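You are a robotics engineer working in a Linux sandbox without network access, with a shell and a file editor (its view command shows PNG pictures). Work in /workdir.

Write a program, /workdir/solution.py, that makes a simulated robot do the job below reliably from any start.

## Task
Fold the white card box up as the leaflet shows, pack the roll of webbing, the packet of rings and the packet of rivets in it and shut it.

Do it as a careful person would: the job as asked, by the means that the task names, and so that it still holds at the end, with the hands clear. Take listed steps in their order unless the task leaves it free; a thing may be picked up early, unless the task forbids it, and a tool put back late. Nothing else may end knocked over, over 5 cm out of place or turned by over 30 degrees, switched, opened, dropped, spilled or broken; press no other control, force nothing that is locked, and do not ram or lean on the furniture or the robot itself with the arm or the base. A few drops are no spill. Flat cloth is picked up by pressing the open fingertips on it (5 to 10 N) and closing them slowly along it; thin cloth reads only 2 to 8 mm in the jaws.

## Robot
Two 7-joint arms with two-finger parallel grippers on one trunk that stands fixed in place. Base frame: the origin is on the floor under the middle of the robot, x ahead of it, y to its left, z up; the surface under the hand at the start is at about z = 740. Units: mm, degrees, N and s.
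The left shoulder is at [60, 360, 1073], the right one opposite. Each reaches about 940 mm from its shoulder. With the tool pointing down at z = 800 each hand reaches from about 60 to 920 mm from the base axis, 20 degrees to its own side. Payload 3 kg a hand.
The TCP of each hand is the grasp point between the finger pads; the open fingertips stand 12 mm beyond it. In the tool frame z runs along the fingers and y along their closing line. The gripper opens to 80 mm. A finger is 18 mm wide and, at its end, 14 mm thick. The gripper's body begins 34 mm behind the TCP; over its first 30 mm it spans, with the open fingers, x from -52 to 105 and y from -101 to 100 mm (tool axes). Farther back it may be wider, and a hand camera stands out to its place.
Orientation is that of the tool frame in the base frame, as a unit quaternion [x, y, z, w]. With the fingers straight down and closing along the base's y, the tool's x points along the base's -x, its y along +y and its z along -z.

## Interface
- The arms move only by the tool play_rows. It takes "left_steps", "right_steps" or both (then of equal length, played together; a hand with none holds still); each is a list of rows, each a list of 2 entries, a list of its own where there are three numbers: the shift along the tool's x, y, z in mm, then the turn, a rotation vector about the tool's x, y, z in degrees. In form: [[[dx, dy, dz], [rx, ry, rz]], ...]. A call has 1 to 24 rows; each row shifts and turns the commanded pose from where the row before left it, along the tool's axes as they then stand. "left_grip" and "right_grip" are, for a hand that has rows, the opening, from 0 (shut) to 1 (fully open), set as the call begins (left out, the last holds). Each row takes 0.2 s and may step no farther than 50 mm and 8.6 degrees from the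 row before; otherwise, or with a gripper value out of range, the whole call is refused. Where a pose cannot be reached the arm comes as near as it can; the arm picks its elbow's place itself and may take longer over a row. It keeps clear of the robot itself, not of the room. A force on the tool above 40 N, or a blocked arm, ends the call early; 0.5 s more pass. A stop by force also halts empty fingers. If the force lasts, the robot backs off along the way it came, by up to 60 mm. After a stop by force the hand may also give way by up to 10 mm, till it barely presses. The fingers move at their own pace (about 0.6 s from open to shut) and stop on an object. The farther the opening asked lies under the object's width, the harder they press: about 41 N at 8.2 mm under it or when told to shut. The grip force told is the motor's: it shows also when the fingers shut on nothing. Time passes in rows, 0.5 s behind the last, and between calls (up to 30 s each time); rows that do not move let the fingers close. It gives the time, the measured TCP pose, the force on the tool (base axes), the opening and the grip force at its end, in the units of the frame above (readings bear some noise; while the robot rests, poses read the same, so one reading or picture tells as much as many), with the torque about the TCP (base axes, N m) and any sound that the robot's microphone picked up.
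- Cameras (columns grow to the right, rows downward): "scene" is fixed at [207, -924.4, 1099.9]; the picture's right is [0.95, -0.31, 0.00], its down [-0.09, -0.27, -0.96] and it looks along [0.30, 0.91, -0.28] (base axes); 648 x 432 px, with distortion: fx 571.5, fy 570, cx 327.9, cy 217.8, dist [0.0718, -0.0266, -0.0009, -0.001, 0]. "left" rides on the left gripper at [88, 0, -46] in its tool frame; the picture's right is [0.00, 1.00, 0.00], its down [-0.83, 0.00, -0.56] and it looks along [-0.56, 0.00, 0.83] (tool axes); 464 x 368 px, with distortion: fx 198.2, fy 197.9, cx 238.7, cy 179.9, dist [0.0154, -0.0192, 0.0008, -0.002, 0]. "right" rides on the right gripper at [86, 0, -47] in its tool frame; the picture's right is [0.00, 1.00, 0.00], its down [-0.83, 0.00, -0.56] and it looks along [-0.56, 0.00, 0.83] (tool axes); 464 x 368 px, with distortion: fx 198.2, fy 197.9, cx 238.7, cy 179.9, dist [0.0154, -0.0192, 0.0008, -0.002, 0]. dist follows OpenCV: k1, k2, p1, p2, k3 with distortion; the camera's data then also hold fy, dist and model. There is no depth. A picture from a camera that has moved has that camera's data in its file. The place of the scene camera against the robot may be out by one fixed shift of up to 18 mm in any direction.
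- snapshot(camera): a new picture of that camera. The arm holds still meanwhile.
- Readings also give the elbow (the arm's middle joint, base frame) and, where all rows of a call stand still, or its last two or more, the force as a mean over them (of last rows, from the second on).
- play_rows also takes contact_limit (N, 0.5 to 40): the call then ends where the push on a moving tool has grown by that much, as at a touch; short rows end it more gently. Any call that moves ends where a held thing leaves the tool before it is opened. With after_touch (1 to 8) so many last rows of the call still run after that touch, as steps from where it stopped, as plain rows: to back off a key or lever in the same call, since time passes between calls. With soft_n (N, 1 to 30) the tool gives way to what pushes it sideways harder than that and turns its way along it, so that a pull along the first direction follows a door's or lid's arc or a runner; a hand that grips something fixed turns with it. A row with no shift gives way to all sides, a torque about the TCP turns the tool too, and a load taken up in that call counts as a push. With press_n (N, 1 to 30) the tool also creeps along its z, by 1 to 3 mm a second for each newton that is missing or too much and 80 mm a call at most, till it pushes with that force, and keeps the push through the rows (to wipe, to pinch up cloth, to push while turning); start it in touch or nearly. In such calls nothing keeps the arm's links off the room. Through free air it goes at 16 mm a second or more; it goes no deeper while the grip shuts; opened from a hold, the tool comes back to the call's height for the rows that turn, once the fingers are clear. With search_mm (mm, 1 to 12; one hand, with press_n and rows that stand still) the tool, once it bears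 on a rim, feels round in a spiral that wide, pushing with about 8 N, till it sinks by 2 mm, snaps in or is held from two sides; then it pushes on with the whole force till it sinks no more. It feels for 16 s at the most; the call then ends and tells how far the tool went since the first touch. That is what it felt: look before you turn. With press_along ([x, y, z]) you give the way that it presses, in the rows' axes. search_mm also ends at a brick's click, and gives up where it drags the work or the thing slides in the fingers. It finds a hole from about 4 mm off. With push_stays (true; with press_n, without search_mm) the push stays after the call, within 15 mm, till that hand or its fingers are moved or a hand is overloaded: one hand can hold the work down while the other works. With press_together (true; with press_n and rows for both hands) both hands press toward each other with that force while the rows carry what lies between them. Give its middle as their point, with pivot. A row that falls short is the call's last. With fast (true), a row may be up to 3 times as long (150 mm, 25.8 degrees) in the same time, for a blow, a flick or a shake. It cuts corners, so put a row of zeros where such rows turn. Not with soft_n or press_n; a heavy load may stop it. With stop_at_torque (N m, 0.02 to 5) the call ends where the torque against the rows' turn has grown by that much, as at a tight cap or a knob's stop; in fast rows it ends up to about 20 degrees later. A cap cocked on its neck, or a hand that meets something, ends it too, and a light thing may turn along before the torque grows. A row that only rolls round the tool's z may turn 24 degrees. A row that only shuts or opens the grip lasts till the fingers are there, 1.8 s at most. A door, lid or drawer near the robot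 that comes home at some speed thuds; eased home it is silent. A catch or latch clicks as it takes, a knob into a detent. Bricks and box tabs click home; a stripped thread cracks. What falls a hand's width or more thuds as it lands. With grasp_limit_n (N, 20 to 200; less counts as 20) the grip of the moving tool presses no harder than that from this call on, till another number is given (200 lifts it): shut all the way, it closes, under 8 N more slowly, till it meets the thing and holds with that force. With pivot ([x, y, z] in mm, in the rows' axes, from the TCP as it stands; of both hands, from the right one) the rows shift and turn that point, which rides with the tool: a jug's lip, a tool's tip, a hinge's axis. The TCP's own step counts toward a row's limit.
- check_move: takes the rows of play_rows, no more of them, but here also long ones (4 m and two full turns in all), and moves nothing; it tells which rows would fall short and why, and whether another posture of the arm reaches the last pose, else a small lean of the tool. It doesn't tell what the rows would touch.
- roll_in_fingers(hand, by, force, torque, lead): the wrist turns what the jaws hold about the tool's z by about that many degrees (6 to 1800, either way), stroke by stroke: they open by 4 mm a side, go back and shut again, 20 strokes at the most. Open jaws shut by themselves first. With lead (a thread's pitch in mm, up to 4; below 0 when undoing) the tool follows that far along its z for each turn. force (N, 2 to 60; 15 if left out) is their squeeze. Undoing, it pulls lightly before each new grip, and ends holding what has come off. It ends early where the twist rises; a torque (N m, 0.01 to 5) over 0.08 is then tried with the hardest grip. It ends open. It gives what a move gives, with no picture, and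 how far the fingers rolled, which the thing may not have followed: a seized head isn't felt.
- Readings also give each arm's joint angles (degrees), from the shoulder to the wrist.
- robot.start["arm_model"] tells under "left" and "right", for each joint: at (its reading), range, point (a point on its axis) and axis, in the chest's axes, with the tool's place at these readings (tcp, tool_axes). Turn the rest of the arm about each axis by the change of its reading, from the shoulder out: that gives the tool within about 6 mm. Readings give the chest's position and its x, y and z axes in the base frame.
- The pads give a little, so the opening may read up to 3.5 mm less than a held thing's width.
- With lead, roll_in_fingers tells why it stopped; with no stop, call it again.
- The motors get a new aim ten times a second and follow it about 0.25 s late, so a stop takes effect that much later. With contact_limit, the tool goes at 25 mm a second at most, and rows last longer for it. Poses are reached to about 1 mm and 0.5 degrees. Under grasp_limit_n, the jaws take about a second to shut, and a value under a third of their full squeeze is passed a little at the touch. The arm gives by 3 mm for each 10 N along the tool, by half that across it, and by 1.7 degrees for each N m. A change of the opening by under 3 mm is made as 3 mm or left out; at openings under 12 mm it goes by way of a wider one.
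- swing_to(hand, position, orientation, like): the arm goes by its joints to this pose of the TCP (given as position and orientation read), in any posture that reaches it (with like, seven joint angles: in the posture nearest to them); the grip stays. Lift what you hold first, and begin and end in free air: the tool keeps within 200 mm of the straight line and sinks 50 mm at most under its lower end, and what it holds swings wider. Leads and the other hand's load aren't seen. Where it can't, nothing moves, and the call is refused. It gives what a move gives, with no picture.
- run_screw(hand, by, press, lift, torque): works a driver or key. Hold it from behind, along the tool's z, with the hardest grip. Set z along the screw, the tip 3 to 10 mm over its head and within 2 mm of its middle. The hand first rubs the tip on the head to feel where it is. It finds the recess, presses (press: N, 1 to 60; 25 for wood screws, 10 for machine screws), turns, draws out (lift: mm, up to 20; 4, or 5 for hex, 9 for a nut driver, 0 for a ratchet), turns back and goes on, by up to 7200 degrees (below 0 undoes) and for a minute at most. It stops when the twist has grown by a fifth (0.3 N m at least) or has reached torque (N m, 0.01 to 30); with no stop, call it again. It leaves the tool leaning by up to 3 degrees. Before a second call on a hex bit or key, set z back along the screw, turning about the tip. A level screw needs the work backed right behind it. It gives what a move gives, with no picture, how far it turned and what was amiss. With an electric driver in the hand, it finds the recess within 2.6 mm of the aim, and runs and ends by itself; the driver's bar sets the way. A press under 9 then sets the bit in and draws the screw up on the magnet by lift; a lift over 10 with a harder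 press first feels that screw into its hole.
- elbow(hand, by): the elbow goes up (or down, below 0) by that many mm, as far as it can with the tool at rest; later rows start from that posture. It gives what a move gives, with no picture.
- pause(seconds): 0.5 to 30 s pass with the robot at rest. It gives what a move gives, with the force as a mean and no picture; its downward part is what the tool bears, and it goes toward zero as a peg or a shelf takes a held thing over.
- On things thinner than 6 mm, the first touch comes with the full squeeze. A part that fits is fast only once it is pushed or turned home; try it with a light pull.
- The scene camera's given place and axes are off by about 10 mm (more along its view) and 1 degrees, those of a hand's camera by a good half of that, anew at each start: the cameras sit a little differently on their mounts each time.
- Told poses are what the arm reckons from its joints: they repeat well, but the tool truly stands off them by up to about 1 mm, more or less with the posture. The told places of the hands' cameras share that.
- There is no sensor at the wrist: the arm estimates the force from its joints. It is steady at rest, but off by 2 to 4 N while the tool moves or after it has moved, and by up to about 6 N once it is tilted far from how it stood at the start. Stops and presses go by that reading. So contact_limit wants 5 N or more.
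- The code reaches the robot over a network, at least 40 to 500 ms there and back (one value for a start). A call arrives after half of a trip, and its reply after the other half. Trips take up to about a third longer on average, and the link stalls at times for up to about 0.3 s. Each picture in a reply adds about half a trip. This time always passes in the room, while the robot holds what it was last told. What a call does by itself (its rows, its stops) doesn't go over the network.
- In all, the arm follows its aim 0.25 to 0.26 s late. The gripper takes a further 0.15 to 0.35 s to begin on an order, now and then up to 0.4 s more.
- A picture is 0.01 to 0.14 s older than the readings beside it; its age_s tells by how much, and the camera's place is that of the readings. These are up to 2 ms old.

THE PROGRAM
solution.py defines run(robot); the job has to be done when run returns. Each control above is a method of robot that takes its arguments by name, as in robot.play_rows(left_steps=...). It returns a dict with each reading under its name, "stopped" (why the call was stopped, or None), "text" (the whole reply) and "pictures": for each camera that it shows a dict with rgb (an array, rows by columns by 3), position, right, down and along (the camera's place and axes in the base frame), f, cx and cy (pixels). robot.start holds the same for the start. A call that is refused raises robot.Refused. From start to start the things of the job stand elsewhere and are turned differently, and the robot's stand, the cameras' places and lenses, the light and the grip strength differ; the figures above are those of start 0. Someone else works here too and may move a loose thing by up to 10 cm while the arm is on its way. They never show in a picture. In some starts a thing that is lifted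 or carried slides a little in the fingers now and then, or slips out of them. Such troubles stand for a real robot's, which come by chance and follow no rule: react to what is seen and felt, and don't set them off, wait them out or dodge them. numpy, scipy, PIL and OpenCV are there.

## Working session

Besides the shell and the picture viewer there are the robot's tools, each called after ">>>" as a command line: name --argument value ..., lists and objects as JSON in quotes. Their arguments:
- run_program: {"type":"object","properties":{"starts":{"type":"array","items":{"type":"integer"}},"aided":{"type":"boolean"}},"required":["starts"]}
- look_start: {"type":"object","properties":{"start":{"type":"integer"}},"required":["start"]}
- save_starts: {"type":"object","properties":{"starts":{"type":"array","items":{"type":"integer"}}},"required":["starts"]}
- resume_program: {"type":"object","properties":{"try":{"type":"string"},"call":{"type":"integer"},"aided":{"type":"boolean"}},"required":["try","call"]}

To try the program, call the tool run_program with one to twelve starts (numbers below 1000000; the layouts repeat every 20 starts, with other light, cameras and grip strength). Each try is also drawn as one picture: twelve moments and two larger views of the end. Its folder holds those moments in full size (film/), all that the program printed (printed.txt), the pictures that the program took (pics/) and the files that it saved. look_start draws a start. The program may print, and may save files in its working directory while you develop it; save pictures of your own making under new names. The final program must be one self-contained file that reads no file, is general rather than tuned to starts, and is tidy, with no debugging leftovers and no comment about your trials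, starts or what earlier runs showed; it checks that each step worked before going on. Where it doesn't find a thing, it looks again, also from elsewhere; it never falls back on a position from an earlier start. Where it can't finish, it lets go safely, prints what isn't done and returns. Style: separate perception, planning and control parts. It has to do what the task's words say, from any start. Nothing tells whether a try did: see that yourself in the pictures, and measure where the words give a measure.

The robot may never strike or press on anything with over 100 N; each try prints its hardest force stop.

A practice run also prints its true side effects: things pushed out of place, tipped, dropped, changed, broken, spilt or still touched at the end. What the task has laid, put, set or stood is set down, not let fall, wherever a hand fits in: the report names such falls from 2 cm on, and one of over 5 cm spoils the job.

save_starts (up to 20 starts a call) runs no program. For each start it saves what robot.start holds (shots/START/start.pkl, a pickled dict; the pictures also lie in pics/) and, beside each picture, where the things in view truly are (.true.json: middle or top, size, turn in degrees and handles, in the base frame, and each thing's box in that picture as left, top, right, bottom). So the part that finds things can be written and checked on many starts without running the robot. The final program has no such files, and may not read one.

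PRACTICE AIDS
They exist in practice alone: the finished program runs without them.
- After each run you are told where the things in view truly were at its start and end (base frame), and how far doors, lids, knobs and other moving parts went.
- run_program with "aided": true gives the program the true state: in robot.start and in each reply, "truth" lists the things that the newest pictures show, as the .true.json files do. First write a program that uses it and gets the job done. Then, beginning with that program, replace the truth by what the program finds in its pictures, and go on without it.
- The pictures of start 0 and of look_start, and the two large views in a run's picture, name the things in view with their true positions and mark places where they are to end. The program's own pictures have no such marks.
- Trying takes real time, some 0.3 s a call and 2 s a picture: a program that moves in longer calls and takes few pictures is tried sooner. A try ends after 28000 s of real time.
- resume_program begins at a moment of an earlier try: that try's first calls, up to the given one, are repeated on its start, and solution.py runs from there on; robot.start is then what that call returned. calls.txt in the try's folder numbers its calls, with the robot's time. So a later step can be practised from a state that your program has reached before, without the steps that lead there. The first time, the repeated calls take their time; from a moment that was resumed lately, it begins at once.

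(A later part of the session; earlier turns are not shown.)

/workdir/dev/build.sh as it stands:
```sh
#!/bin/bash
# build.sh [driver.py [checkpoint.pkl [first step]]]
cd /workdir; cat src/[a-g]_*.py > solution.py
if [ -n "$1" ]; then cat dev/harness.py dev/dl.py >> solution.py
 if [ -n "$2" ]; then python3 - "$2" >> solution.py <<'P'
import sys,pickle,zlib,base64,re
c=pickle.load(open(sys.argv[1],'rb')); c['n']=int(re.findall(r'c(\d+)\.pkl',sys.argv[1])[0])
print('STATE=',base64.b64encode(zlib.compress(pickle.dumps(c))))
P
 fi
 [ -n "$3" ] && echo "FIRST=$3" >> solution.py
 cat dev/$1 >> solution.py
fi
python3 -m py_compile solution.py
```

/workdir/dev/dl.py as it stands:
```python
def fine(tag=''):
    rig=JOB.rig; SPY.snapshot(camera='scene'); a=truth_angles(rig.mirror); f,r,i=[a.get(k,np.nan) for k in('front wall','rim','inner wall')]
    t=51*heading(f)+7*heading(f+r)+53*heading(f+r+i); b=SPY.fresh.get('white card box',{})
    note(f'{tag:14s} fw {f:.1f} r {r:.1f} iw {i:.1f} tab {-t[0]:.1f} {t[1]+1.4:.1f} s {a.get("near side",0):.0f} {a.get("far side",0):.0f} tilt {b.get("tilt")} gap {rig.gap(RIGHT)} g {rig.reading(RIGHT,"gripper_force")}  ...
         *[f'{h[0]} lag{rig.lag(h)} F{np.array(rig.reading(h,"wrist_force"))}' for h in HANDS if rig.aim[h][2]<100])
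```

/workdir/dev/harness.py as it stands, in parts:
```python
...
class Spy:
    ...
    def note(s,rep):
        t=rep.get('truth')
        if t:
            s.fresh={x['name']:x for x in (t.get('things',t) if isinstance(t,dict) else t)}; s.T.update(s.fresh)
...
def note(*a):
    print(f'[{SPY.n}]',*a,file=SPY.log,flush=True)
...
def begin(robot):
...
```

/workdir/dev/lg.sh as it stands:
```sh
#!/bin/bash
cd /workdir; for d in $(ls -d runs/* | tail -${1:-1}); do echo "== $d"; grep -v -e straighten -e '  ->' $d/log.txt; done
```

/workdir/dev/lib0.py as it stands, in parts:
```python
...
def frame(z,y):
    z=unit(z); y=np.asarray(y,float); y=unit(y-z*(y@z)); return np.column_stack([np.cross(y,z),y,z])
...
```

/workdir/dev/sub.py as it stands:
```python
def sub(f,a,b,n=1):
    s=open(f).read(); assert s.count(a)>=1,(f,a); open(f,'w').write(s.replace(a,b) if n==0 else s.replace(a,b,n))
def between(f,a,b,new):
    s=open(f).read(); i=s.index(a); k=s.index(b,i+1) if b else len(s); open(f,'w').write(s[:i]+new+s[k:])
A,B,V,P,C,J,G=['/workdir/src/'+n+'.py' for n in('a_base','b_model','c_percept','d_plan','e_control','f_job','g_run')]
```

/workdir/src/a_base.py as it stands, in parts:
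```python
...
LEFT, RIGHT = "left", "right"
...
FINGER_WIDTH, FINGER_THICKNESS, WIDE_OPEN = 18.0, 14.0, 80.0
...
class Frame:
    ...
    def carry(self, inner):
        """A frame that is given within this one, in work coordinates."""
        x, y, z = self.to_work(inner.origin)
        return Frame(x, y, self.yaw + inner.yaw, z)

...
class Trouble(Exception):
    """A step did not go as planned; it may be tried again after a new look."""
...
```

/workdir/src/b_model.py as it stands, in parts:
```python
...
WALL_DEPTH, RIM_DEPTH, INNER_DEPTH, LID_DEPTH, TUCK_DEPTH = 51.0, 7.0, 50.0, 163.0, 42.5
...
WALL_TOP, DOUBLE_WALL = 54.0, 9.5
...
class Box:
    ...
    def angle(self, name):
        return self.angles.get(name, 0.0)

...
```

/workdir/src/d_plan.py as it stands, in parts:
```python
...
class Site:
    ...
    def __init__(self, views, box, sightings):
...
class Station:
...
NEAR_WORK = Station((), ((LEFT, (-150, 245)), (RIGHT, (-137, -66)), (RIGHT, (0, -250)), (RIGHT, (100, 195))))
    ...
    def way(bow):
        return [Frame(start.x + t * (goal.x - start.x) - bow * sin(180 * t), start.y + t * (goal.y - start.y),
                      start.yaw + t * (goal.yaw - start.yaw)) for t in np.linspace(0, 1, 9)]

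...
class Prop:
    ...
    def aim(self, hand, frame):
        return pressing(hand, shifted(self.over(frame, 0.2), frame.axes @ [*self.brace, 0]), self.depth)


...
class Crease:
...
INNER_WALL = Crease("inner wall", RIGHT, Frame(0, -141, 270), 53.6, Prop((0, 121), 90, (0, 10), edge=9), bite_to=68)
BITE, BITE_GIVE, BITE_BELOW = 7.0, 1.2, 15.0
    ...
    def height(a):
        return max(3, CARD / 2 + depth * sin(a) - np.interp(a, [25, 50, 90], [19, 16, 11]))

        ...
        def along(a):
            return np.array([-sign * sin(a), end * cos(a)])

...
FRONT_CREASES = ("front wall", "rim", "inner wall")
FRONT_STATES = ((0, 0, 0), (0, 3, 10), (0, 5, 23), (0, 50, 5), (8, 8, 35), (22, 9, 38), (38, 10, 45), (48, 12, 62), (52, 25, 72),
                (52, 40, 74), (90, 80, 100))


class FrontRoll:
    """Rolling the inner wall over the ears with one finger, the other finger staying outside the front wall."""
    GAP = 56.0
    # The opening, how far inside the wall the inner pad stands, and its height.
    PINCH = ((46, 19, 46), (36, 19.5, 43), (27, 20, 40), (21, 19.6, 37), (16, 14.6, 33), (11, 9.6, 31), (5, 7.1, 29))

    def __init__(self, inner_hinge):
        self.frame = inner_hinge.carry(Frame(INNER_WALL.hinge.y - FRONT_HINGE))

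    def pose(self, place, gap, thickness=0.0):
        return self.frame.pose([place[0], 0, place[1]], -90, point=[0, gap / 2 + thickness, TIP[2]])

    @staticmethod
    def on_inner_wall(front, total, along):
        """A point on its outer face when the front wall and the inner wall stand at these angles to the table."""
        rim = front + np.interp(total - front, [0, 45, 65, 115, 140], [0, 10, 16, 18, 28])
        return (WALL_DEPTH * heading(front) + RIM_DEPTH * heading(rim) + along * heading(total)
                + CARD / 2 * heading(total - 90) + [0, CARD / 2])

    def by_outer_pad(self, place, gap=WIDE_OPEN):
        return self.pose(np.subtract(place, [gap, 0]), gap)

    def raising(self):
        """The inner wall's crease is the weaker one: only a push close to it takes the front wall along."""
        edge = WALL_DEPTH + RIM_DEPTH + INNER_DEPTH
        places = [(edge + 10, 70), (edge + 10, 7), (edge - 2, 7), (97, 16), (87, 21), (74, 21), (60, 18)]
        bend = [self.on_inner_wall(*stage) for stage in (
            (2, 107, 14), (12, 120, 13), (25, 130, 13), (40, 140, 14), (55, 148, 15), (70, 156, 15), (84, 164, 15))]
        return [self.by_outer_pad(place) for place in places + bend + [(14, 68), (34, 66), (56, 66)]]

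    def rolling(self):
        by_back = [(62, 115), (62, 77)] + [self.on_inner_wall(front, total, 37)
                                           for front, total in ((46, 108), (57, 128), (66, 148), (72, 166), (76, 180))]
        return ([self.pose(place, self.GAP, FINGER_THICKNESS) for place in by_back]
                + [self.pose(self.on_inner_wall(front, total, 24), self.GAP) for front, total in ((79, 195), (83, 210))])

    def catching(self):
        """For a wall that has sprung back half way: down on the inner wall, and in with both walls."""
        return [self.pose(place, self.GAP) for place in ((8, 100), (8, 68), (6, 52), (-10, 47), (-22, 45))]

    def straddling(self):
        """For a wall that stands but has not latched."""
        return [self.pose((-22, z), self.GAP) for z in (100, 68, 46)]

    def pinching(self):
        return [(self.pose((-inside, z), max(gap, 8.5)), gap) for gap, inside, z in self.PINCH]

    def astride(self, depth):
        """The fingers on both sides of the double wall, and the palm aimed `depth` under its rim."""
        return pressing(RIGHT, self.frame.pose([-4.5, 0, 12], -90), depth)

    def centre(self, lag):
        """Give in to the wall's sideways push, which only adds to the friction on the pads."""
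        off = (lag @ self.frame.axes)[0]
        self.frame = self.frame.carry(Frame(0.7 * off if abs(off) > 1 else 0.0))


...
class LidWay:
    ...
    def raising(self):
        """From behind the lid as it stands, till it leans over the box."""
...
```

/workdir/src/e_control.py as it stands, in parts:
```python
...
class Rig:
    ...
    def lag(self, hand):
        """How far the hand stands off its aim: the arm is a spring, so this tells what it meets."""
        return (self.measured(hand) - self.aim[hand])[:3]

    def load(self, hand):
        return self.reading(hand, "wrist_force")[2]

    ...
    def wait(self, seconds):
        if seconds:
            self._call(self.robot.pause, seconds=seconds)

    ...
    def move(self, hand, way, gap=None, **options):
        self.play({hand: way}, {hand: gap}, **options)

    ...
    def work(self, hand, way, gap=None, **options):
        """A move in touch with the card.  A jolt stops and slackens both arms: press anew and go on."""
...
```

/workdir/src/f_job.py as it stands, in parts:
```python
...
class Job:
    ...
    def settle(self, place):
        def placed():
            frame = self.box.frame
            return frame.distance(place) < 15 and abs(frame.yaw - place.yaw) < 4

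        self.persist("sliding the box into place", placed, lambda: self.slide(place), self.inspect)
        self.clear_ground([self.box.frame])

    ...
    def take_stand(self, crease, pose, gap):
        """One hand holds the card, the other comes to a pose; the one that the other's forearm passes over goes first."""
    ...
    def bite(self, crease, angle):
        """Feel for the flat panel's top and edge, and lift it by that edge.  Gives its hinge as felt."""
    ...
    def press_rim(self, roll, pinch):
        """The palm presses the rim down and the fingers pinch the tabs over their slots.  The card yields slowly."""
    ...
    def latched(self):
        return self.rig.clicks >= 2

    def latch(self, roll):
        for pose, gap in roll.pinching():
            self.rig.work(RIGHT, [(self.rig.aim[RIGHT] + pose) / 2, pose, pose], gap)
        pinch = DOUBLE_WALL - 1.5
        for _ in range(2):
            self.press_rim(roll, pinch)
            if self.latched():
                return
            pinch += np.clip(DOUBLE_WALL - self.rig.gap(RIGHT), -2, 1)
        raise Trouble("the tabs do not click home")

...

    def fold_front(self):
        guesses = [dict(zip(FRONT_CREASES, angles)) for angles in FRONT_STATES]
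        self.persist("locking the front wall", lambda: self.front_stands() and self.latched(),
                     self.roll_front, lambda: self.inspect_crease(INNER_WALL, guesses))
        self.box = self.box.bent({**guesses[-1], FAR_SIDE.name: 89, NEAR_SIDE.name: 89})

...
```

```bash
cd /workdir && bash dev/lg.sh 1 | sed 's/np.float64//g' | cut -c1-210
```

```text
== runs/095_start0
[187] approach 0.75 [-0.  -0.2  0. ] -0.1
[195] bite inner wall dz 0.37 z 0.3 then 0.3 resisted 3.5
[196]    left 3.5
[200] bitten         fw 0.5 r 2.5 iw 24.4 tab -105.0 26.6 s 89 88 tilt 0 gap 0.0 g 32.2 clicks 0 l lag[2.8 2.  7.2] F[ 0.6  5.2 17.6] r lag[0.5 1.5 0.6] F[-0.6  2.  -1.3]
[203] down           fw 0.5 r 2.5 iw 24.4 tab -105.0 26.6 s 89 88 tilt 0 gap 79.8 g 0.0 clicks 0 l lag[2.8 1.9 7.2] F[-0.2  4.1 17.9] r lag[-0.2  1.1  0.9] F[-2.6  1.2  1.2]
[205] 90             fw 8.0 r 15.8 iw 60.0 tab -62.6 64.0 s 89 88 tilt 0 gap 80.0 g 1.6 clicks 0 l lag[2.8 1.8 7.2] F[ 0.5  4.4 17.3] r lag[-0.1 -0.6  0.7] F[-4.2 -5.9  2.5]
[207] stage 0        fw 9.4 r 16.0 iw 65.5 tab -55.8 65.7 s 89 88 tilt 0 gap 80.0 g 1.0 clicks 0 l lag[2.8 1.8 7.2] F[ 0.7  4.5 17.3] r lag[-0.5 -2.3  0.8] F[-2.3 -8.8  1.6]
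[209] stage 1        fw 17.6 r 16.2 iw 61.8 tab -49.3 73.5 s 89 88 tilt 0 gap 80.0 g 1.3 clicks 0 l lag[2.8 1.9 7.2] F[ 0.7  4.7 17.2] r lag[-0.7 -3.4  0.3] F[ -5.7 -12.    0.3]
[211] stage 2        fw 31.4 r 15.5 iw 58.4 tab -34.3 84.2 s 89 88 tilt 0 gap 80.0 g 0.5 clicks 0 l lag[2.8 1.9 7.2] F[ 0.6  4.8 17.4] r lag[-0.5 -2.4  1.8] F[ -2.9 -10.4   2.9]
[213] stage 3        fw 48.3 r 13.5 iw 53.3 tab -14.8 93.6 s 89 88 tilt 0 gap 80.0 g 1.3 clicks 0 l lag[2.9 2.  7.2] F[ 0.7  4.5 17.4] r lag[-0.3 -1.2  2.5] F[-4.1 -8.   6.7]
[215] stage 4        fw 65.4 r 10.7 iw 46.1 tab 5.3 99.4 s 89 88 tilt 0 gap 80.0 g 1.4 clicks 0 l lag[2.9 2.  7.2] F[ 0.6  4.2 16.9] r lag[-0.   0.1  2.5] F[-2.5 -3.2  4.3]
[217] stage 5        fw 80.6 r 8.8 iw 40.7 tab 25.7 99.3 s 89 88 tilt 0 gap 80.0 g 1.5 clicks 0 l lag[2.9 1.9 7.2] F[ 0.4  4.8 17.5] r lag[-0.1  0.6  1.4] F[-1.9 -2.1  2.7]
[219] stage 6        fw 90.5 r 11.9 iw 41.7 tab 44.9 90.3 s 89 88 tilt 0 gap 80.0 g 1.5 clicks 0 l lag[2.9 1.9 7.2] F[ 0.4  4.6 17.3] r lag[-0.3 -1.2  1.1] F[-1.6 -6.6  0.5]
[221] stage 7        fw 71.6 r 6.7 iw 36.2 tab 4.5 104.9 s 89 88 tilt 0 gap 80.0 g 0.4 clicks 0 l lag[2.9 1.9 7.2] F[ 0.6  4.7 17.3] r lag[-0.3  0.4  0.7] F[-1.  -0.5 -2.5]
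[223] stage 8        fw 54.4 r 5.8 iw 34.6 tab -28.7 101.8 s 89 88 tilt 0 gap 79.8 g 0.5 clicks 0 l lag[2.9 1.8 7.2] F[ 0.3  4.6 17.7] r lag[0.2 1.5 1.1] F[-0.2  0.7 -0.1]
[225] stage 9        fw 46.3 r 5.4 iw 33.6 tab -43.9 96.6 s 89 88 tilt 0 gap 79.8 g 0.1 clicks 0 l lag[2.9 1.8 7.2] F[ 0.7  4.7 16.9] r lag[-0.6  0.4  0.3] F[-2.6  0.2 -0.5]
[227] up             fw 46.3 r 5.4 iw 33.6 tab -43.9 96.6 s 89 88 tilt 0 gap 79.8 g 0.0 clicks 0 l lag[2.9 1.8 7.2] F[ 0.9  4.5 17.2]
[230] down           fw 46.3 r 5.4 iw 33.6 tab -43.9 96.6 s 89 88 tilt 0 gap 55.8 g 0.1 clicks 0 l lag[2.9 1.7 7.2] F[ 0.5  4.3 17.3] r lag[-0.2  1.3  0.7] F[-3.3  1.4  1.1]
[232] roll 0         fw 56.9 r 6.0 iw 36.3 tab -22.6 102.7 s 89 88 tilt 0 gap 55.6 g 0.0 clicks 0 l lag[2.9 1.7 7.2] F[ 0.4  3.8 17.4] r lag[0.7 1.2 1. ] F[-2.6 -1.5  0. ]
[234] roll 1         fw 68.1 r 8.3 iw 43.6 tab 5.8 101.4 s 89 88 tilt 0 gap 55.6 g 0.1 clicks 0 l lag[2.9 1.6 7.2] F[ 0.3  4.1 17.8] r lag[0.3 1.1 1.1] F[-3.8 -1.   1.8]
[236] roll 2         fw 76.2 r 11.2 iw 53.3 tab 28.5 91.5 s 89 88 tilt 0 gap 55.6 g 0.1 clicks 0 l lag[2.9 1.6 7.2] F[ 0.6  3.9 17.1] r lag[0.4 1.  1.7] F[-2.1 -1.5  3. ]
[238] roll 3         fw 82.4 r 14.3 iw 63.5 tab 43.9 76.9 s 89 88 tilt 0 gap 55.6 g 0.0 clicks 0 l lag[2.9 1.6 7.2] F[ 0.5  3.8 17.6] r lag[0.5 1.5 2.5] F[-0.9  0.   3.5]
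[240] roll 4         fw 85.6 r 15.4 iw 74.8 tab 50.3 63.0 s 89 88 tilt 0 gap 55.8 g 0.1 clicks 0 l lag[2.9 1.6 7.2] F[ 0.5  3.4 17.3] r lag[0.8 1.5 3.1] F[-3.8 -0.3  4.8]
[242] roll 5         fw 89.2 r 15.8 iw 83.2 tab 53.6 51.6 s 89 88 tilt 0 gap 55.8 g 0.1 clicks 0 l lag[2.9 1.6 7.2] F[ 0.7  3.5 17.1] r lag[0.7 1.5 4.4] F[-4.3  0.9  7.4]
[244] roll 6         fw 90.5 r 17.2 iw 100.2 tab 49.4 34.3 s 89 88 tilt 0 gap 55.6 g 0.0 clicks 0 l lag[2.9 1.5 7.2] F[ 0.4  3.6 17.2] r lag[0.9 1.  4.3] F[-3.   0.1  7.6]
```

```bash
cd /workdir && cat > dev/e1.py <<'E'
from sub import *
between(P,"class FrontRoll:","    def __init__(self, inner_hinge)",'''class FrontRoll:
    """Raising the front wall and rolling the inner wall over the ears.  Places are (out from the crease, height)."""
    GAP = 56.0
    # The opening, how far inside the wall the inner pad stands, and its height.
    PINCH = ((46, 19, 46), (36, 19.5, 43), (27, 20, 40), (21, 19.6, 37), (16, 14.6, 33), (11, 9.6, 31), (5, 7.1, 29))

''')
between(P,"    def raising(self):\n        \"\"\"The inner","    def astride",'''    def raising(self):
        """The inner wall's crease is the weaker one: only a push close to it takes the front wall along."""
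        edge = WALL_DEPTH + RIM_DEPTH + INNER_DEPTH
        places = [(edge + 10, 110), (edge + 10, 7), (edge - 2, 7), (97, 16), (87, 21), (74, 21), (60, 18)]
        places += [self.on_inner_wall(*stage) for stage in (
            (2, 107, 14), (12, 120, 13), (25, 130, 13), (40, 140, 14), (55, 148, 15), (70, 156, 15), (81, 162, 15))]
        return [self.by_outer_pad(place) for place in places + [(14, 68), (34, 66), (60, 66), (60, 120)]]

    def rolling(self):
        """The inner finger's back lays the inner wall over; the other finger stays outside the front wall."""
        by_back = [(75, 120), (75, 72)] + [self.on_inner_wall(front, total, 37)
                                           for front, total in ((41, 108), (52, 128), (61, 148), (68, 166), (73, 180))]
        return ([self.pose(place, self.GAP, FINGER_THICKNESS) for place in by_back]
                + [self.pose(self.on_inner_wall(front, total, 24), self.GAP) for front, total in ((77, 195), (82, 210))])

    def catching(self):
        """For walls that have sprung back half way: the outer finger stands them up again."""
        return [self.by_outer_pad(place) for place in ((48, 110), (48, 36), (30, 36), (14, 43), (3, 49))]

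    def straddling(self):
        """For a wall that stands but has not latched."""
        return [self.pose((-22, z), self.GAP) for z in (110, 68, 46)]

    def pinching(self, caught=False):
        """Poses and openings that bring the two walls together."""
        closing = [(self.by_outer_pad((3, z), gap), gap) for gap, z in ((72, 50), (64, 50), (56, 50), (48, 50), (41, 49), (34, 45))]
        pinch = [(self.pose((-inside, z), max(gap, 8.5)), gap) for gap, inside, z in self.PINCH]
        return closing + pinch[2:] if caught else pinch

''')
between(J,"    def latch(self, roll):","    def fold_front",'''    def latch(self, roll, caught):
        for pose, gap in roll.pinching(caught):
            self.rig.work(RIGHT, [(self.rig.aim[RIGHT] + pose) / 2, pose, pose], gap)
        fine('pinched')
        pinch = DOUBLE_WALL - 1.5
        for _ in range(2):
            self.press_rim(roll, pinch)
            if self.latched():
                return
            pinch += np.clip(DOUBLE_WALL - self.rig.gap(RIGHT), -2, 1)
        raise Trouble("the tabs do not click home")

    def front_stands(self):
        return self.box.angle("front wall") > 80 and self.box.angle("rim") > 35

    def roll_front(self):
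        """Go on from however far the front wall and the inner wall are raised."""
        rig, raised = self.rig, sum(map(self.box.angle, FRONT_CREASES))
        caught = raised > 145 and not self.front_stands()

        def follow(way, gap):
            rig.move(RIGHT, way[:1], gap)
            rig.move(RIGHT, way[1:2])
            rig.work(RIGHT, way[2:], mm=4)

        if raised < BITE_BELOW:
            roll = FrontRoll(self.bite(INNER_WALL, raised))
        else:
            roll = FrontRoll(self.box.frame.carry(INNER_WALL.hinge))
            self.take_stand(INNER_WALL, roll.rolling()[0], roll.GAP)
        if self.front_stands():
            follow(roll.straddling(), roll.GAP)
        elif caught:
            follow(roll.catching(), WIDE_OPEN)
        else:
            if self.box.angle("front wall") < 28:
                follow(roll.raising(), WIDE_OPEN)
            follow(roll.rolling(), roll.GAP)
            if rig.lag(RIGHT)[2] < 1.5:
                raise Trouble("the inner wall is not under the finger")
        fine('rolled')
        if not self.front_stands():
            rig.clicks = 0
        try:
            self.latch(roll, caught)
        finally:
            rig.work(RIGHT, [rig.aim[RIGHT]] * 5, WIDE_OPEN)

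''')
sub(P,"(0, 50, 5), (8, 8, 35), (22, 9, 38), (38, 10, 45), (48, 12, 62), (52, 25, 72),\n                (52, 40, 74)","(0, 50, 5), (4, 3, 52), (8, 8, 35), (22, 9, 38), (45, 6, 35), (48, 10, 60),\n                (52, 25, 72), (52, 40, 74)")
E
cd dev && python3 e1.py && cd .. && cat > dev/d3.py <<'E'
def run(robot):
    j=begin(robot); rig=j.rig
    note(j.box, [(w.x,w.y) for w in j.stations.values()])
    j.settle(j.stations[NEAR_WORK])
    j.fold_front()
E
bash dev/build.sh d3.py runs/084_start5/c275.pkl
```

```text
(no output)
```

>>> resume_program --try "084_start5" --call 275 --aided true

```text
start 5: the program ran to its end; ended at 728 s after 71 calls; force stops 0; side effects: none; picture: runs/096_start5/film.png
truly, at the start (base frame, mm): white card box middle [440.0, -10.0, 741.0], turned 12.0 degrees; roll of webbing middle [361.0, -285.0, 750.0], turned 133.0 degrees; white card box inside top [440.0, -9.0, 743.0], turned 12.0 degrees; packet of rings middle [471.0, -335.0, 750.0], turned -102.0 degrees; packet of rivets middle [576.0, 431.0, 750.0], turned 141.0 degrees; white card box right back ear middle [531.0, 124.0, 741.0], turned to 0.0 degrees (shut 90.0, open 0.0); leaflet middle [742.0, 150.0, 873.0], turned -101.0 degrees; white card box inner wall middle [476.0, -176.0, 741.0], turned to -0.0 degrees (shut 90.0, open 0.0); white card box right lid wing middle [497.0, 230.0, 741.0], turned to 0.0 degrees (shut 90.0, open 0.0); white card box back wall middle [416.0, 99.0, 741.0], turned to -0.0 degrees (shut 90.0, open 0.0); white card box right side middle [555.0, 15.0, 741.0], turned to 0.0 degrees (shut 90.0, open 0.0); white card box wall top middle [470.0, -148.0, 741.0], turned to -0.0 degrees (shut 90.0, open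 0.0); white card box lid middle [393.0, 204.0, 741.0], turned to 0.0 degrees (shut 90.0, open 0.0); white card box right front ear middle [579.0, -95.0, 741.0], turned to -0.0 degrees (shut 90.0, open 0.0); white card box front wall middle [464.0, -120.0, 741.0], turned to -0.0 degrees (shut 90.0, open 0.0); stapler arm middle [850.0, -381.0, 781.0], turned to -0.0 degrees (shut 0.0, open 9.0)
truly, at the end (base frame, mm): white card box middle [404.0, -103.0, 742.0], turned -10.0 degrees; roll of webbing middle [406.0, -439.0, 750.0], turned 133.0 degrees; white card box inside top [404.0, -101.0, 743.0], turned -10.0 degrees; packet of rings middle [508.0, -377.0, 750.0], turned -102.0 degrees; packet of rivets middle [576.0, 431.0, 750.0], turned 141.0 degrees; white card box wall top middle [390.0, -185.0, 793.0], turned to 79.2 degrees (shut 90.0, open 0.0); white card box right side middle [494.0, -119.0, 767.0], turned to 89.3 degrees (shut 90.0, open 0.0); white card box right front ear middle [451.0, -196.0, 767.0], turned to 89.6 degrees (shut 90.0, open 0.0); white card box inner wall middle [390.0, -182.0, 769.0], turned to 99.9 degrees (shut 90.0, open 0.0); white card box front wall middle [389.0, -189.0, 767.0], turned to 89.6 degrees (shut 90.0, open 0.0); white card box lid flap middle [459.0, 214.0, 742.0], turned to 0.0 degrees (shut 90.0, open 0.0); white card box right back ear middle [481.0, -29.0, 767.0], turned to 84.2 degrees (shut 90.0, open 0.0); white card box left front ear middle [328.0, -175.0, 767.0], turned to 89.6 degrees (shut 90.0, open 0.0); white card box left side middle [314.0, -88.0, 767.0], turned to 90.0 degrees (shut 90.0, open 0.0); white card box left back ear middle [356.0, -7.0, 767.0], turned to 82.7 degrees (shut 90.0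, open 0.0); white card box back wall middle [423.0, 7.0, 742.0], turned to -0.0 degrees (shut 90.0, open 0.0)
truly, parts that move: white card box right back ear turns from 90 (shut) to 0 (open) degrees: 0 at the start, 0 to 84.5 on the way, 84.2 at the end; white card box inner wall turns from 90 (shut) to 0 (open) degrees: -0 at the start, -0 to 134.1 on the way, 99.9 at the end; white card box right lid wing turns from 90 (shut) to 0 (open) degrees: 0 at the start, 0 to 0.2 on the way, 0.2 at the end; white card box back wall turns from 90 (shut) to 0 (open) degrees: -0 at the start, -0 to 4.9 on the way, -0 at the end; white card box right side turns from 90 (shut) to 0 (open) degrees: 0 at the start, 0 to 89.5 on the way, 89.3 at the end; white card box wall top turns from 90 (shut) to 0 (open) degrees: -0 at the start, -0.5 to 80.6 on the way, 79.2 at the end; white card box lid turns from 90 (shut) to 0 (open) degrees: 0 at the start, 0 to 0.3 on the way, 0 at the end; white card box right front ear turns from 90 (shut) to 0 (open) degrees: -0 at the start, -0 to 90 on the way, 89.6 at the end
[305] STOP ['roll_front', 'latch', 'work'] stopped in row 3 (right hand): the held thing left the tool; the commanded pose is now the measured one
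```

```bash
cd /workdir && bash dev/lg.sh 1 | sed 's/np.float64//g' | cut -c1-210
```

```text
== runs/096_start5
[275] Box(frame=Frame(x=(353.64027694071535), y=(-117.95760339144077), yaw=(-6.0629905465374465), z=0.0), angles={'near side': (88.52183476509757), 'near front ear': (83.4575184659263), 'near back ear': (83.736
[281] approach 0.69 [-1.5  0.8  0. ] -0.1
[290] approach 0.48 [-0.1  0.   0. ] 0.5
[297] rolled         fw 87.2 r 33.5 iw 76.4 tab 51.7 42.8 s 90 89 tilt 2 gap 80.0 g 0.3 clicks 0 l lag[ 2.5 -2.   7.4] F[ 2.   0.4 16.3] r lag[-0.3 -0.6  0.3] F[-2.2 -3.2 -2.7]
[311] pinched        fw 90.6 r 54.5 iw 122.6 tab 8.4 3.4 s 90 89 tilt 0 gap 9.3 g 15.2 clicks 0 l lag[ 2.3 -1.9  7.3] F[ 2.2 -1.1 18.7] r lag[1.  1.9 1.9] F[-0.1  4.1  2.1]
[319] latch 13.6     fw 89.8 r 69.9 iw 107.9 tab 8.6 1.9 s 90 89 tilt 0 gap 10.7 g 12.9 clicks 0 l lag[ 2.2 -1.9  7.4] F[ 2.6 -2.  17.9] r lag[ 4.   2.3 11.5] F[ 1.5  2.9 28.9]
[322] latch 13.6     fw 89.8 r 69.7 iw 108.5 tab 8.2 1.9 s 90 89 tilt 0 gap 10.4 g 12.3 clicks 0 l lag[ 2.2 -1.8  7.4] F[ 2.6 -1.  17.9] r lag[ 3.7  0.3 11.6] F[-1.3 -4.9 32.8]
[325] latch 13.6     fw 89.9 r 69.6 iw 108.9 tab 7.9 1.9 s 90 89 tilt 0 gap 10.2 g 12.5 clicks 0 l lag[ 2.2 -1.8  7.4] F[ 2.8 -1.4 17.7] r lag[ 3.6  0.3 11.6] F[-0.8 -5.1 32.1]
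[329] latch 14.5     fw 89.9 r 69.5 iw 109.2 tab 7.8 1.9 s 90 89 tilt 0 gap 10.1 g 11.2 clicks 0 l lag[ 2.2 -1.7  7.4] F[ 2.5 -0.5 18. ] r lag[ 3.8  0.4 12.5] F[-1.9 -4.9 34. ]
[332] latch 14.5     fw 89.6 r 80.5 iw 99.8 tab 6.6 0.6 s 90 89 tilt 0 gap 9.4 g 9.6 clicks 2 l lag[ 2.2 -1.6  7.4] F[ 2.7 -0.8 17.8] r lag[ 3.3 -0.6 11.4] F[-0.8 -6.9 30.3]
[346] inspect t=727 box 405.3 -102.4 -9.5 err 1.3 0.6 0.5 | est fw=89 r=80 iw=100 | true r=79 fs=89 ffe=90 iw=100 fw=90 fbe=84 nfe=90 ns=90 nbe=83
```

```bash
cd /workdir && cat > dev/e1.py <<'E'
from sub import *
between(J,"    def press_rim(self, roll, pinch):","    def latched",'''    def pinch_walls(self, roll):
        """With the palm lightly on the rim, bring the tabs over their slots by the lightest pinch that does it."""
        rig = self.rig
        for pinch in (8, 7, 6, 5):
            rig.work(RIGHT, [rig.aim[RIGHT]] * 3, 15)
            rig.work(RIGHT, [roll.astride(0)], mm=4)
            rig.work(RIGHT, [roll.astride(2), *[roll.astride(4)] * 8], pinch)
            fine(f'pinch {pinch}')
            roll.centre(rig.lag(RIGHT))
            if rig.gap(RIGHT) < DOUBLE_WALL + 0.2:
                break

    def press_rim(self, roll):
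        """The palm presses the rim down till the tabs click home.  The card yields slowly."""
        rig, depth = self.rig, 9.0
        rig.work(RIGHT, [roll.astride(depth)], mm=1)
        for force in (27, 29, 31, 32.5, 34, 35, 35, 35):
            while rig.load(RIGHT) < force and depth < 20 and not self.latched():
                depth += np.clip((force - rig.load(RIGHT)) / 2.8, 0.6, 2)
                rig.work(RIGHT, [roll.astride(depth)], mm=0.7)
            if not self.latched():
                rig.wait(5)
            fine(f'latch {depth:.1f}')
            if self.latched():
                break
            roll.centre(rig.lag(RIGHT))
            rig.work(RIGHT, [roll.astride(depth)], mm=0.7)
        rig.work(RIGHT, [roll.astride(3)], mm=3)

''')
between(J,"        pinch = DOUBLE_WALL - 1.5","        raise Trouble(\"the tabs do",'''        for _ in range(3):
            self.pinch_walls(roll)
            self.press_rim(roll)
            if self.latched():
                return
''')
E
cd dev && python3 e1.py && cd .. && cat > dev/d3.py <<'E'
def run(robot):
    j=begin(robot); rig=j.rig
    j.fold_front()
E
bash dev/build.sh d3.py runs/090_start5/c204.pkl; cat dev/arm.py | head -70
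```

```text
"""offline arm model: IK with upright elbow, rough link shapes"""
import sys,pickle,numpy as np
sys.path.insert(0,'/workdir/dev')
from pt import load
from scipy.optimize import least_squares
from scipy.spatial import cKDTree
S=load('a_base','b_model','c_percept','d_plan')
AM=pickle.load(open('/workdir/shots/0/start.pkl','rb'))['arm_model']['right']
AX=np.array(AM['axis']); AX/=np.linalg.norm(AX,axis=1)[:,None]; PT=np.array(AM['point'])+[0,0,333]; Q0=np.array(AM['at']); RG=np.array(AM['range'])
TCP=np.array(AM['tcp'])+[0,0,333]; TA=np.array(AM['tool_axes']).T
def rod(a,t):
    K=np.array([[0,-a[2],a[1]],[a[2],0,-a[0]],[-a[1],a[0],0]]); return np.eye(3)+np.sin(t)*K+(1-np.cos(t))*K@K
def fk(q):
    R=np.eye(3); t=np.zeros(3); out=[]
    for a,p,d in zip(AX,PT,np.radians(q-Q0)):
        r=rod(a,d); t=R@(p-r@p)+t; R=R@r; out.append((R,t))
    return out
def M(pose): return pose*[1,-1,1,-1,1,-1]+[0,0,0,360,0,0]
def ik(hand,pose,q=None,swivel=0):
    if hand=='left': pose=M(pose)
    A=S.attitude(pose)
    def f(q):
        o=fk(q); R,t=o[6]; E=o[2][0]@PT[3]+o[2][1]-PT[0]; W=o[4][0]@PT[5]+o[4][1]-PT[0]
        n=np.array([-W[1],W[0],0])/np.hypot(*W[:2]); D=(R@TA)@A.T
        return np.r_[R@TCP+t-pose[:3],200*(D-np.eye(3)).ravel(),.02*(E@n+swivel)]
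    if q is None:
        b=S.bearing(pose[:2]-PT[0,:2]); q=np.array([b,25,0,125,0,30,np.clip(b-(pose[3]-180),-200,110)])
    else: q=np.r_[q[:6],np.clip(S.bearing(pose[:2]-PT[0,:2])-(pose[3]-180),-200,110)]
    r=least_squares(f,np.clip(q,RG[:,0]+2.1,RG[:,1]-2.1),bounds=(RG[:,0]+2,RG[:,1]-2),xtol=1e-4,ftol=1e-4,max_nfev=40)
    return r.x,np.linalg.norm(r.fun[:-1])
def cyl(c,a,r,l0,l1,d=7):
    a=S.unit(a); u=S.unit(np.cross(a,[.3,.5,.8])); v=np.cross(a,u); P=[]
    for rr,ls in [(r,np.linspace(l0,l1,int(abs(l1-l0)/d)+2))]+[(x,(l0,l1)) for x in np.arange(0.1,r,d)]:
        th=np.linspace(0,2*np.pi,int(6.3*rr/d)+1,endpoint=False)
        for l in ls: P.append(c+l*a+rr*(np.outer(np.cos(th),u)+np.outer(np.sin(th),v)))
    return np.vstack(P)
def boxp(c,A,lo,hi,d=7):
    g=np.stack(np.meshgrid(*[np.linspace(a,b,int((b-a)/d)+2) for a,b in zip(lo,hi)],indexing='ij'),-1).reshape(-1,3)
    return c+g[((g==lo)|(g==hi)).any(1)]@A.T
W=PT[5]; y6=AX[5]; z5=AX[4]; x5=np.cross(y6,z5)
L5=np.vstack([cyl(W,y6,50,45,115),cyl(W,y6,35,115,128),boxp(W,np.c_[x5,y6,z5],[-35,60,-150],[35,112,0]),boxp(W,np.c_[x5,y6,z5],[-40,30,-220],[40,85,-150]),cyl(W,z5,55,-330,-200)])
L6=np.vstack([cyl(W,y6,48,-50,45),cyl(PT[6],AX[6],44,-189,-55)])
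HAND=np.vstack([cyl(PT[6],AX[6],44,-55,0),boxp(TCP,TA,[-32,-101,-100],[32,101,-34]),boxp(TCP,TA,[32,-20,-70],[105,20,-34]),boxp(TCP,TA,[-52,-20,-64],[-32,20,-34])])
def shape(hand,q):
    o=fk(q); P=[L@o[k][0].T+o[k][1] for k,L in((4,L5),(5,L6),(6,HAND))]
    return [p*[1,-1,1] for p in P] if hand=='left' else P
def clear(ql,qr):
    a,b=shape('left',ql),shape('right',qr); la=np.concatenate([[k]*len(p) for k,p in zip('56h',a)]); lb=np.concatenate([[k]*len(p) for k,p in zip('56h',b)])
    d,i=cKDTree(np.vstack(a)).query(np.vstack(b),distance_upper_bound=120); k=d.argmin()
    return (d[k],la[i[k]]+lb[k]) if np.isfinite(d[k]) else (120,'--')
if __name__=='__main__':
    ql=np.array([24.9,33.3,11.8,125.1,1.0,28.2,-132.9]); qr=np.array([29.1,16.8,17.8,153.4,-14.4,14.0,-42.1])
    for q in(ql,qr): R,t=fk(q)[6]; print(R@TCP+t)
    print(clear(ql,qr),clear(ql,np.array([31.8,16.9,15.7,153.6,-12.4,13.5,-43.3])))
    f=S.Frame(440,-10,12.5); c=S.NEAR_SIDE.swapped(); q1,e=ik('left',c.holder.over(f,0)); print(q1,e)
    for p in S.plan_bite(c,f.carry(c.hinge))[0][::3]: q2,e=ik('right',p); print(q2,round(e,1),clear(q1,q2))
```

>>> resume_program --try "090_start5" --call 204 --aided true

```text
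start 5: the program ran to its end; ended at 602 s after 81 calls; force stops 0; side effects: none; picture: runs/097_start5/film.png
truly, at the start (base frame, mm): white card box middle [440.0, -10.0, 741.0], turned 12.0 degrees; roll of webbing middle [361.0, -285.0, 750.0], turned 133.0 degrees; white card box inside top [440.0, -9.0, 743.0], turned 12.0 degrees; packet of rings middle [471.0, -335.0, 750.0], turned -102.0 degrees; packet of rivets middle [576.0, 431.0, 750.0], turned 141.0 degrees; white card box right back ear middle [531.0, 124.0, 741.0], turned to 0.0 degrees (shut 90.0, open 0.0); leaflet middle [742.0, 150.0, 873.0], turned -101.0 degrees; white card box inner wall middle [476.0, -176.0, 741.0], turned to -0.0 degrees (shut 90.0, open 0.0); white card box right lid wing middle [497.0, 230.0, 741.0], turned to 0.0 degrees (shut 90.0, open 0.0); white card box back wall middle [416.0, 99.0, 741.0], turned to -0.0 degrees (shut 90.0, open 0.0); white card box right side middle [555.0, 15.0, 741.0], turned to 0.0 degrees (shut 90.0, open 0.0); white card box wall top middle [470.0, -148.0, 741.0], turned to -0.0 degrees (shut 90.0, open 0.0); white card box lid middle [393.0, 204.0, 741.0], turned to 0.0 degrees (shut 90.0, open 0.0); white card box right front ear middle [579.0, -95.0, 741.0], turned to -0.0 degrees (shut 90.0, open 0.0); white card box front wall middle [464.0, -120.0, 741.0], turned to -0.0 degrees (shut 90.0, open 0.0); stapler arm middle [850.0, -381.0, 781.0], turned to -0.0 degrees (shut 0.0, open 9.0)
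truly, at the end (base frame, mm): white card box middle [403.0, -105.0, 742.0], turned -10.0 degrees; roll of webbing middle [411.0, -440.0, 750.0], turned 133.0 degrees; white card box inside top [403.0, -103.0, 743.0], turned -10.0 degrees; packet of rings middle [512.0, -377.0, 750.0], turned -102.0 degrees; packet of rivets middle [576.0, 431.0, 750.0], turned 141.0 degrees; white card box wall top middle [389.0, -187.0, 793.0], turned to 79.0 degrees (shut 90.0, open 0.0); white card box right side middle [493.0, -120.0, 767.0], turned to 90.2 degrees (shut 90.0, open 0.0); white card box right front ear middle [450.0, -197.0, 767.0], turned to 89.6 degrees (shut 90.0, open 0.0); white card box inner wall middle [389.0, -183.0, 769.0], turned to 100.0 degrees (shut 90.0, open 0.0); white card box front wall middle [388.0, -190.0, 767.0], turned to 89.6 degrees (shut 90.0, open 0.0); white card box right back ear middle [479.0, -32.0, 767.0], turned to 87.9 degrees (shut 90.0, open 0.0); white card box lid flap middle [457.0, 212.0, 742.0], turned to 0.0 degrees (shut 90.0, open 0.0); white card box left front ear middle [328.0, -176.0, 767.0], turned to 89.6 degrees (shut 90.0, open 0.0); white card box left side middle [313.0, -89.0, 767.0], turned to 90.6 degrees (shut 90.0, open 0.0); white card box left back ear middle [355.0, -10.0, 767.0], turned to 87.0 degrees (shut 90.0, open 0.0); white card box back wall middle [422.0, 6.0, 742.0], turned to -0.0 degrees (shut 90.0, open 0.0)
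truly, parts that move: white card box right back ear turns from 90 (shut) to 0 (open) degrees: 0 at the start, -54.4 to 165.1 on the way, 87.9 at the end; white card box inner wall turns from 90 (shut) to 0 (open) degrees: -0 at the start, -0 to 136.4 on the way, 100 at the end; white card box right lid wing turns from 90 (shut) to 0 (open) degrees: 0 at the start, 0 to 0.2 on the way, 0.2 at the end; white card box back wall turns from 90 (shut) to 0 (open) degrees: -0 at the start, -0.2 to 0.1 on the way, -0 at the end; white card box right side turns from 90 (shut) to 0 (open) degrees: 0 at the start, 0 to 153.4 on the way, 90.2 at the end; white card box wall top turns from 90 (shut) to 0 (open) degrees: -0 at the start, -0.6 to 80.7 on the way, 79 at the end; white card box lid turns from 90 (shut) to 0 (open) degrees: 0 at the start, -0.1 to 0.3 on the way, 0 at the end; white card box right front ear turns from 90 (shut) to 0 (open) degrees: -0 at the start, -47.2 to 165.4 on the way, 89.6 at the end
[233] STOP ['roll_front', 'latch', 'work'] stopped in row 3 (right hand): the held thing left the tool; the commanded pose is now the measured one
```

```bash
cd /workdir && bash dev/lg.sh 1 | sed 's/np.float64//g' | cut -c1-210; sed -n '/^33[0-9] /p;/^39[0-9] /p' runs/090_start5/trace.txt | cut -c1-200
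```

```text
== runs/097_start5
[208] approach 0.68 [-0.6 -1.1  0. ] 0.1
[216] bite inner wall dz 0.18 z 0.3 then 0.5 resisted 3.9
[217]    left 3.1
[229] rolled         fw 84.7 r 10.7 iw 110.6 tab 43.6 35.9 s 90 87 tilt 0 gap 55.8 g 0.1 clicks 0 l lag[2.5 0.6 7.7] F[-0.2  3.5 17.7] r lag[-0.   0.4  2.4] F[ 0.4 -1.5  4. ]
[239] pinched        fw 90.5 r 25.3 iw 133.7 tab 22.1 9.1 s 90 89 tilt 0 gap 14.2 g 28.9 clicks 0 l lag[ 2.3 -0.1  7.5] F[-0.2  2.4 19.1] r lag[0.6 2.4 6.1] F[-3.   4.  14.5]
[243] pinch 8        fw 90.6 r 55.3 iw 122.2 tab 8.1 3.4 s 90 90 tilt 0 gap 10.1 g 10.9 clicks 0 l lag[ 2.3 -0.7  7.5] F[-0.3  1.4 19.3] r lag[ 1.4 -2.1  3.8] F[ 2.1 -6.  11.4]
[247] pinch 7        fw 90.5 r 55.9 iw 121.9 tab 7.8 3.3 s 90 90 tilt 0 gap 9.9 g 11.9 clicks 0 l lag[ 2.1 -1.1  7.3] F[-0.4  1.3 19.1] r lag[ 0.9 -0.5  3. ] F[ 2.  -5.5  8.1]
[251] pinch 6        fw 90.5 r 58.1 iw 121.1 tab 6.7 3.0 s 90 90 tilt 0 gap 9.1 g 12.1 clicks 0 l lag[ 2.1 -1.1  7.3] F[-0.4  1.2 19.2] r lag[ 0.8 -1.2  3.3] F[-0.9 -3.   5.6]
[258] latch 13.2     fw 90.3 r 64.1 iw 115.6 tab 6.6 2.4 s 91 90 tilt 0 gap 9.1 g 12.6 clicks 0 l lag[ 2.1 -1.1  7.3] F[ 0.1  0.6 18.8] r lag[ 3.3  0.5 11.6] F[ 0.2 -0.2 29.4]
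[262] latch 14.4     fw 90.1 r 68.1 iw 111.8 tab 6.6 2.0 s 91 90 tilt 0 gap 9.1 g 12.6 clicks 0 l lag[ 2.1 -1.1  7.3] F[ 0.2  0.5 18.9] r lag[ 3.5 -0.2 12.5] F[ 0.2 -3.  30.2]
[266] latch 15.0     fw 89.8 r 74.6 iw 105.6 tab 6.6 1.3 s 91 90 tilt 0 gap 9.3 g 13.2 clicks 0 l lag[ 2.1 -1.1  7.3] F[ 0.3  0.9 18.8] r lag[ 3.4 -0.3 12.2] F[-0.4 -3.1 31.5]
[271] latch 16.6     fw 89.6 r 80.6 iw 99.8 tab 6.5 0.6 s 91 90 tilt 0 gap 9.4 g 12.7 clicks 2 l lag[ 2.  -1.1  7.3] F[ 0.3  1.  19.1] r lag[ 4.   0.  13.3] F[ 0.9 -2.9 35.1]
[285] inspect t=602 box 404.0 -103.4 -9.6 err 1.0 1.6 0.4 | est fw=90 r=80 iw=100 | true r=79 fs=90 ffe=90 iw=100 fw=90 fbe=88 nfe=90 ns=91 nbe=87
330 play_rows lift_off/work | l p[328 138  17] q[-91 -33 132 164 -34 -24  77] e[125 143 568] | r p[478  84 110] q[  -1   38   45  119  -36   29 -107] e[ 300 -304  548]
331 play_rows rest/travel | l p[328 138  17] q[-91 -33 132 164 -34 -24  77] e[125 143 568] | r p[ 478 -360  213] q[-36 -14  37 151  13  41 -10] e[  79 -312  656]
332 play_rows rest/travel | l p[328 138  17] q[-91 -33 132 164 -34 -24  77] e[125 143 568] | r p[ 478 -360  213] q[-36 -14  37 151  13  41 -10] e[  79 -312  656]
333 swing_to straighten/_swing | l p[328 138  17] q[-91 -33 132 164 -34 -24  77] e[125 143 568] | r p[ 480 -360  212] q[ -2 -11   2 151   1  40  -1] e[  81 -357  659]
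334 play_rows lift_off/work | l p[327 140  99] q[-46 -11  84 171 -29  -4  64] e[ 83 266 645] | r p[ 480 -360  212] q[ -2 -11   3 151   1  40  -1] e[  80 -357  659]
335 play_rows lift_off/work | l p[325 140 110] q[-32 -34  98 164  82  19 -15] e[-56 194 589] | r p[ 480 -360  212] q[ -2 -11   3 151   1  40  -1] e[  81 -357  659]
336 play_rows rest/travel | l p[325 140 110] q[-31 -34  98 164  82  19 -15] e[-56 194 589] | r p[ 480 -360  212] q[ -2 -11   3 151   1  40  -1] e[  81 -357  659]
337 swing_to fix_aim/_swing | l p[325 140 110] q[-32 -32  98 164  81  18 -15] e[-50 196 593] | r p[ 480 -360  212] q[ -2 -11   3 151   1  40  -1] e[  81 -357  659]
338 play_rows rest/travel | l p[480 360 212] q[-68 -29  70 148  37  48 -27] e[ 84 214 624] | r p[ 480 -360  212] q[ -2 -11   3 151   1  40  -1] e[  81 -357  659]
339 swing_to straighten/_swing | l p[480 360 212] q[-16 -11  16 151   5  40  -4] e[ 81 342 658] | r p[ 480 -360  212] q[ -2 -11   3 151   1  40  -1] e[  81 -357  659]
390 play_rows bite/work | l p[309 156  14] q[ 32  17   6 164  -3   2 -60] e[202 263 611] | r p[476  80  17] q[  11   50   35  104  -21   44 -115] e[ 332 -259  483]
391 play_rows stroke/bite | l p[327 154  45] q[ 28  10   9 163  -1  10 -62] e[176 285 629] | r p[478  79  17] q[  11   50   35  104  -21   44 -115] e[ 332 -259  483]
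392 play_rows bite/work | l p[301 157  57] q[ 27   5  12 168   2   9 -63] e[149 294 640] | r p[477  79  17] q[  11   50   35  104  -21   44 -115] e[ 332 -259  484]
393 play_rows act/stroke | l p[306 170  16] q[ 44  18   6 164  51  -2 -11] e[181 233 608] | r p[477  80  17] q[  11   50   35  104  -21   44 -115] e[ 332 -259  483]
394 play_rows stroke/work | l p[376 160  37] q[-10  26  49 157  61 -15 -38] e[256 330 593] | r p[477  80  17] q[  11   50   35  104  -21   44 -115] e[ 332 -259  483]
395 play_rows stroke/work | l p[381 159  34] q[  1  24  40 155  65 -12 -39] e[246 304 595] | r p[477  79  18] q[  11   50   35  104  -21   44 -115] e[ 331 -259  484]
396 play_rows stroke/work | l p[381 159  34] q[  1  24  40 155  65 -12 -39] e[246 304 595] | r p[476  79  17] q[  11   50   35  104  -21   44 -115] e[ 331 -259  484]
397 play_rows stroke/work | l p[386 158  21] q[ 24  23  18 155  52 -10 -22] e[228 257 593] | r p[476  79  17] q[  11   50   35  104  -21   44 -115] e[ 331 -259  484]
398 play_rows stroke/work | l p[335 168  63] q[-14  10  52 165  47   4 -20] e[177 322 636] | r p[476  79  17] q[  11   50   35  104  -21   44 -115] e[ 331 -259  484]
399 play_rows lift_off/work | l p[335 168  64] q[-14  10  52 165  47   4 -19] e[176 322 636] | r p[476  79 110] q[   6   40   41  107  -16   52 -117] e[ 305 -280  534]
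```

```bash
cd /workdir && cat dev/sites.py && python3 dev/sites.py
```

```text
from arm import *
import cv2
def site(n):
    c=pickle.load(open(f'/workdir/sites/{n}.pkl','rb')); s=S.Site.__new__(S.Site); s.map=S.TableMap([]); s._room,s._support=[x.astype(float) for x in c['site']]
    return s,S.Frame(*c['box'][:3]),c
def tile(n,frames=(),polys=()):
    s,f,c=site(n); im=np.full(s._room.shape+(3,),255,np.uint8); im[s._support>0]=(200,225,240); im[s._room<0]=(40,40,40)
    def poly(P,col): cv2.polylines(im,[s.map.cells(P).round().astype(np.int32)],True,col)
    for p in S.Box(f).slabs().values(): poly(p[0],(150,150,150))
    for k,w in enumerate(frames):
        for p in S.Box(w).slabs().values(): poly(p[0],[(255,0,0),(0,150,0),(0,0,255)][k%3])
    for P in polys: poly(P,(200,0,200))
    for v in c['loose'].values(): cv2.circle(im,tuple(s.map.cells(np.array(v[:2])).round().astype(int).tolist()),8,(0,0,220),1)
    im=np.ascontiguousarray(im[:225,20:380][::-1,::-1]); cv2.putText(im,str(n),(4,20),0,.7,(0,0,255),2); return im
def sheet(T,cols=4):
    T=T+[T[0]*0]*(-len(T)%cols); cv2.imwrite('/workdir/view/a.png',np.vstack([np.hstack(T[i:i+cols]) for i in range(0,len(T),cols)]))
if __name__=='__main__':
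    T=[]
    for n in range(20):
        s,f,c=site(n); W=S.choose_stations(s); print(n,[(w.x,w.y,w.yaw) for w in W.values()]); T.append(tile(n,list(W.values()),[w.to_work(z) for k,w in W.items() for z in (k.zones or S.HAND_ZONE)]))
    sheet(T)
0 [(470, -105.0, -10.0), (470, -105.0, -10.0), (445, -105.0, -10.0)]
1 [(440, -105.0, -5.0), (375, -105.0, -5.0), (350, -105.0, -10.0)]
2 [(500, -105.0, -10.0), (500, -105.0, -10.0), (455, -105.0, -10.0)]
3 [(485, -105.0, -5.0), (485, -105.0, -5.0), (445, -105.0, -5.0)]
4 [(465, -105.0, -10.0), (465, -105.0, -10.0), (425, -105.0, -10.0)]
5 [(405, -105.0, -10.0), (375, -105.0, -10.0), (345, -105.0, -5.0)]
6 [(425, -105.0, -5.0), (380, -105.0, -10.0), (350, -105.0, -10.0)]
7 [(550, -105.0, -10.0), (550, -105.0, -10.0), (520, -105.0, -10.0)]
8 [(535, -105.0, -10.0), (495, -105.0, -10.0), (490, -105.0, -5.0)]
9 [(450, -105.0, -10.0), (370, -105.0, -10.0), (375, -105.0, -10.0)]
10 [(460, -105.0, -5.0), (400, -105.0, -10.0), (370, -105.0, -10.0)]
11 [(460, -105.0, -5.0), (395, -105.0, -5.0), (395, -105.0, -5.0)]
12 [(500, -105.0, -10.0), (500, -105.0, -10.0), (465, -105.0, -10.0)]
13 [(475, -105.0, -10.0), (430, -105.0, -10.0), (410, -105.0, -10.0)]
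14 [(465, -105.0, -5.0), (410, -105.0, -10.0), (400, -105.0, -5.0)]
15 [(480, -105.0, -10.0), (480, -105.0, -10.0), (450, -105.0, -10.0)]
16 [(415, -105.0, -5.0), (415, -105.0, -5.0), (350, -105.0, -10.0)]
17 [(500, -105.0, -10.0), (500, -105.0, -10.0), (465, -105.0, -10.0)]
18 [(445, -105.0, -10.0), (415, -105.0, -10.0), (400, -105.0, -5.0)]
19 [(590, -105.0, -10.0), (590, -105.0, -10.0), (585, -195.0, -5.0)]
```

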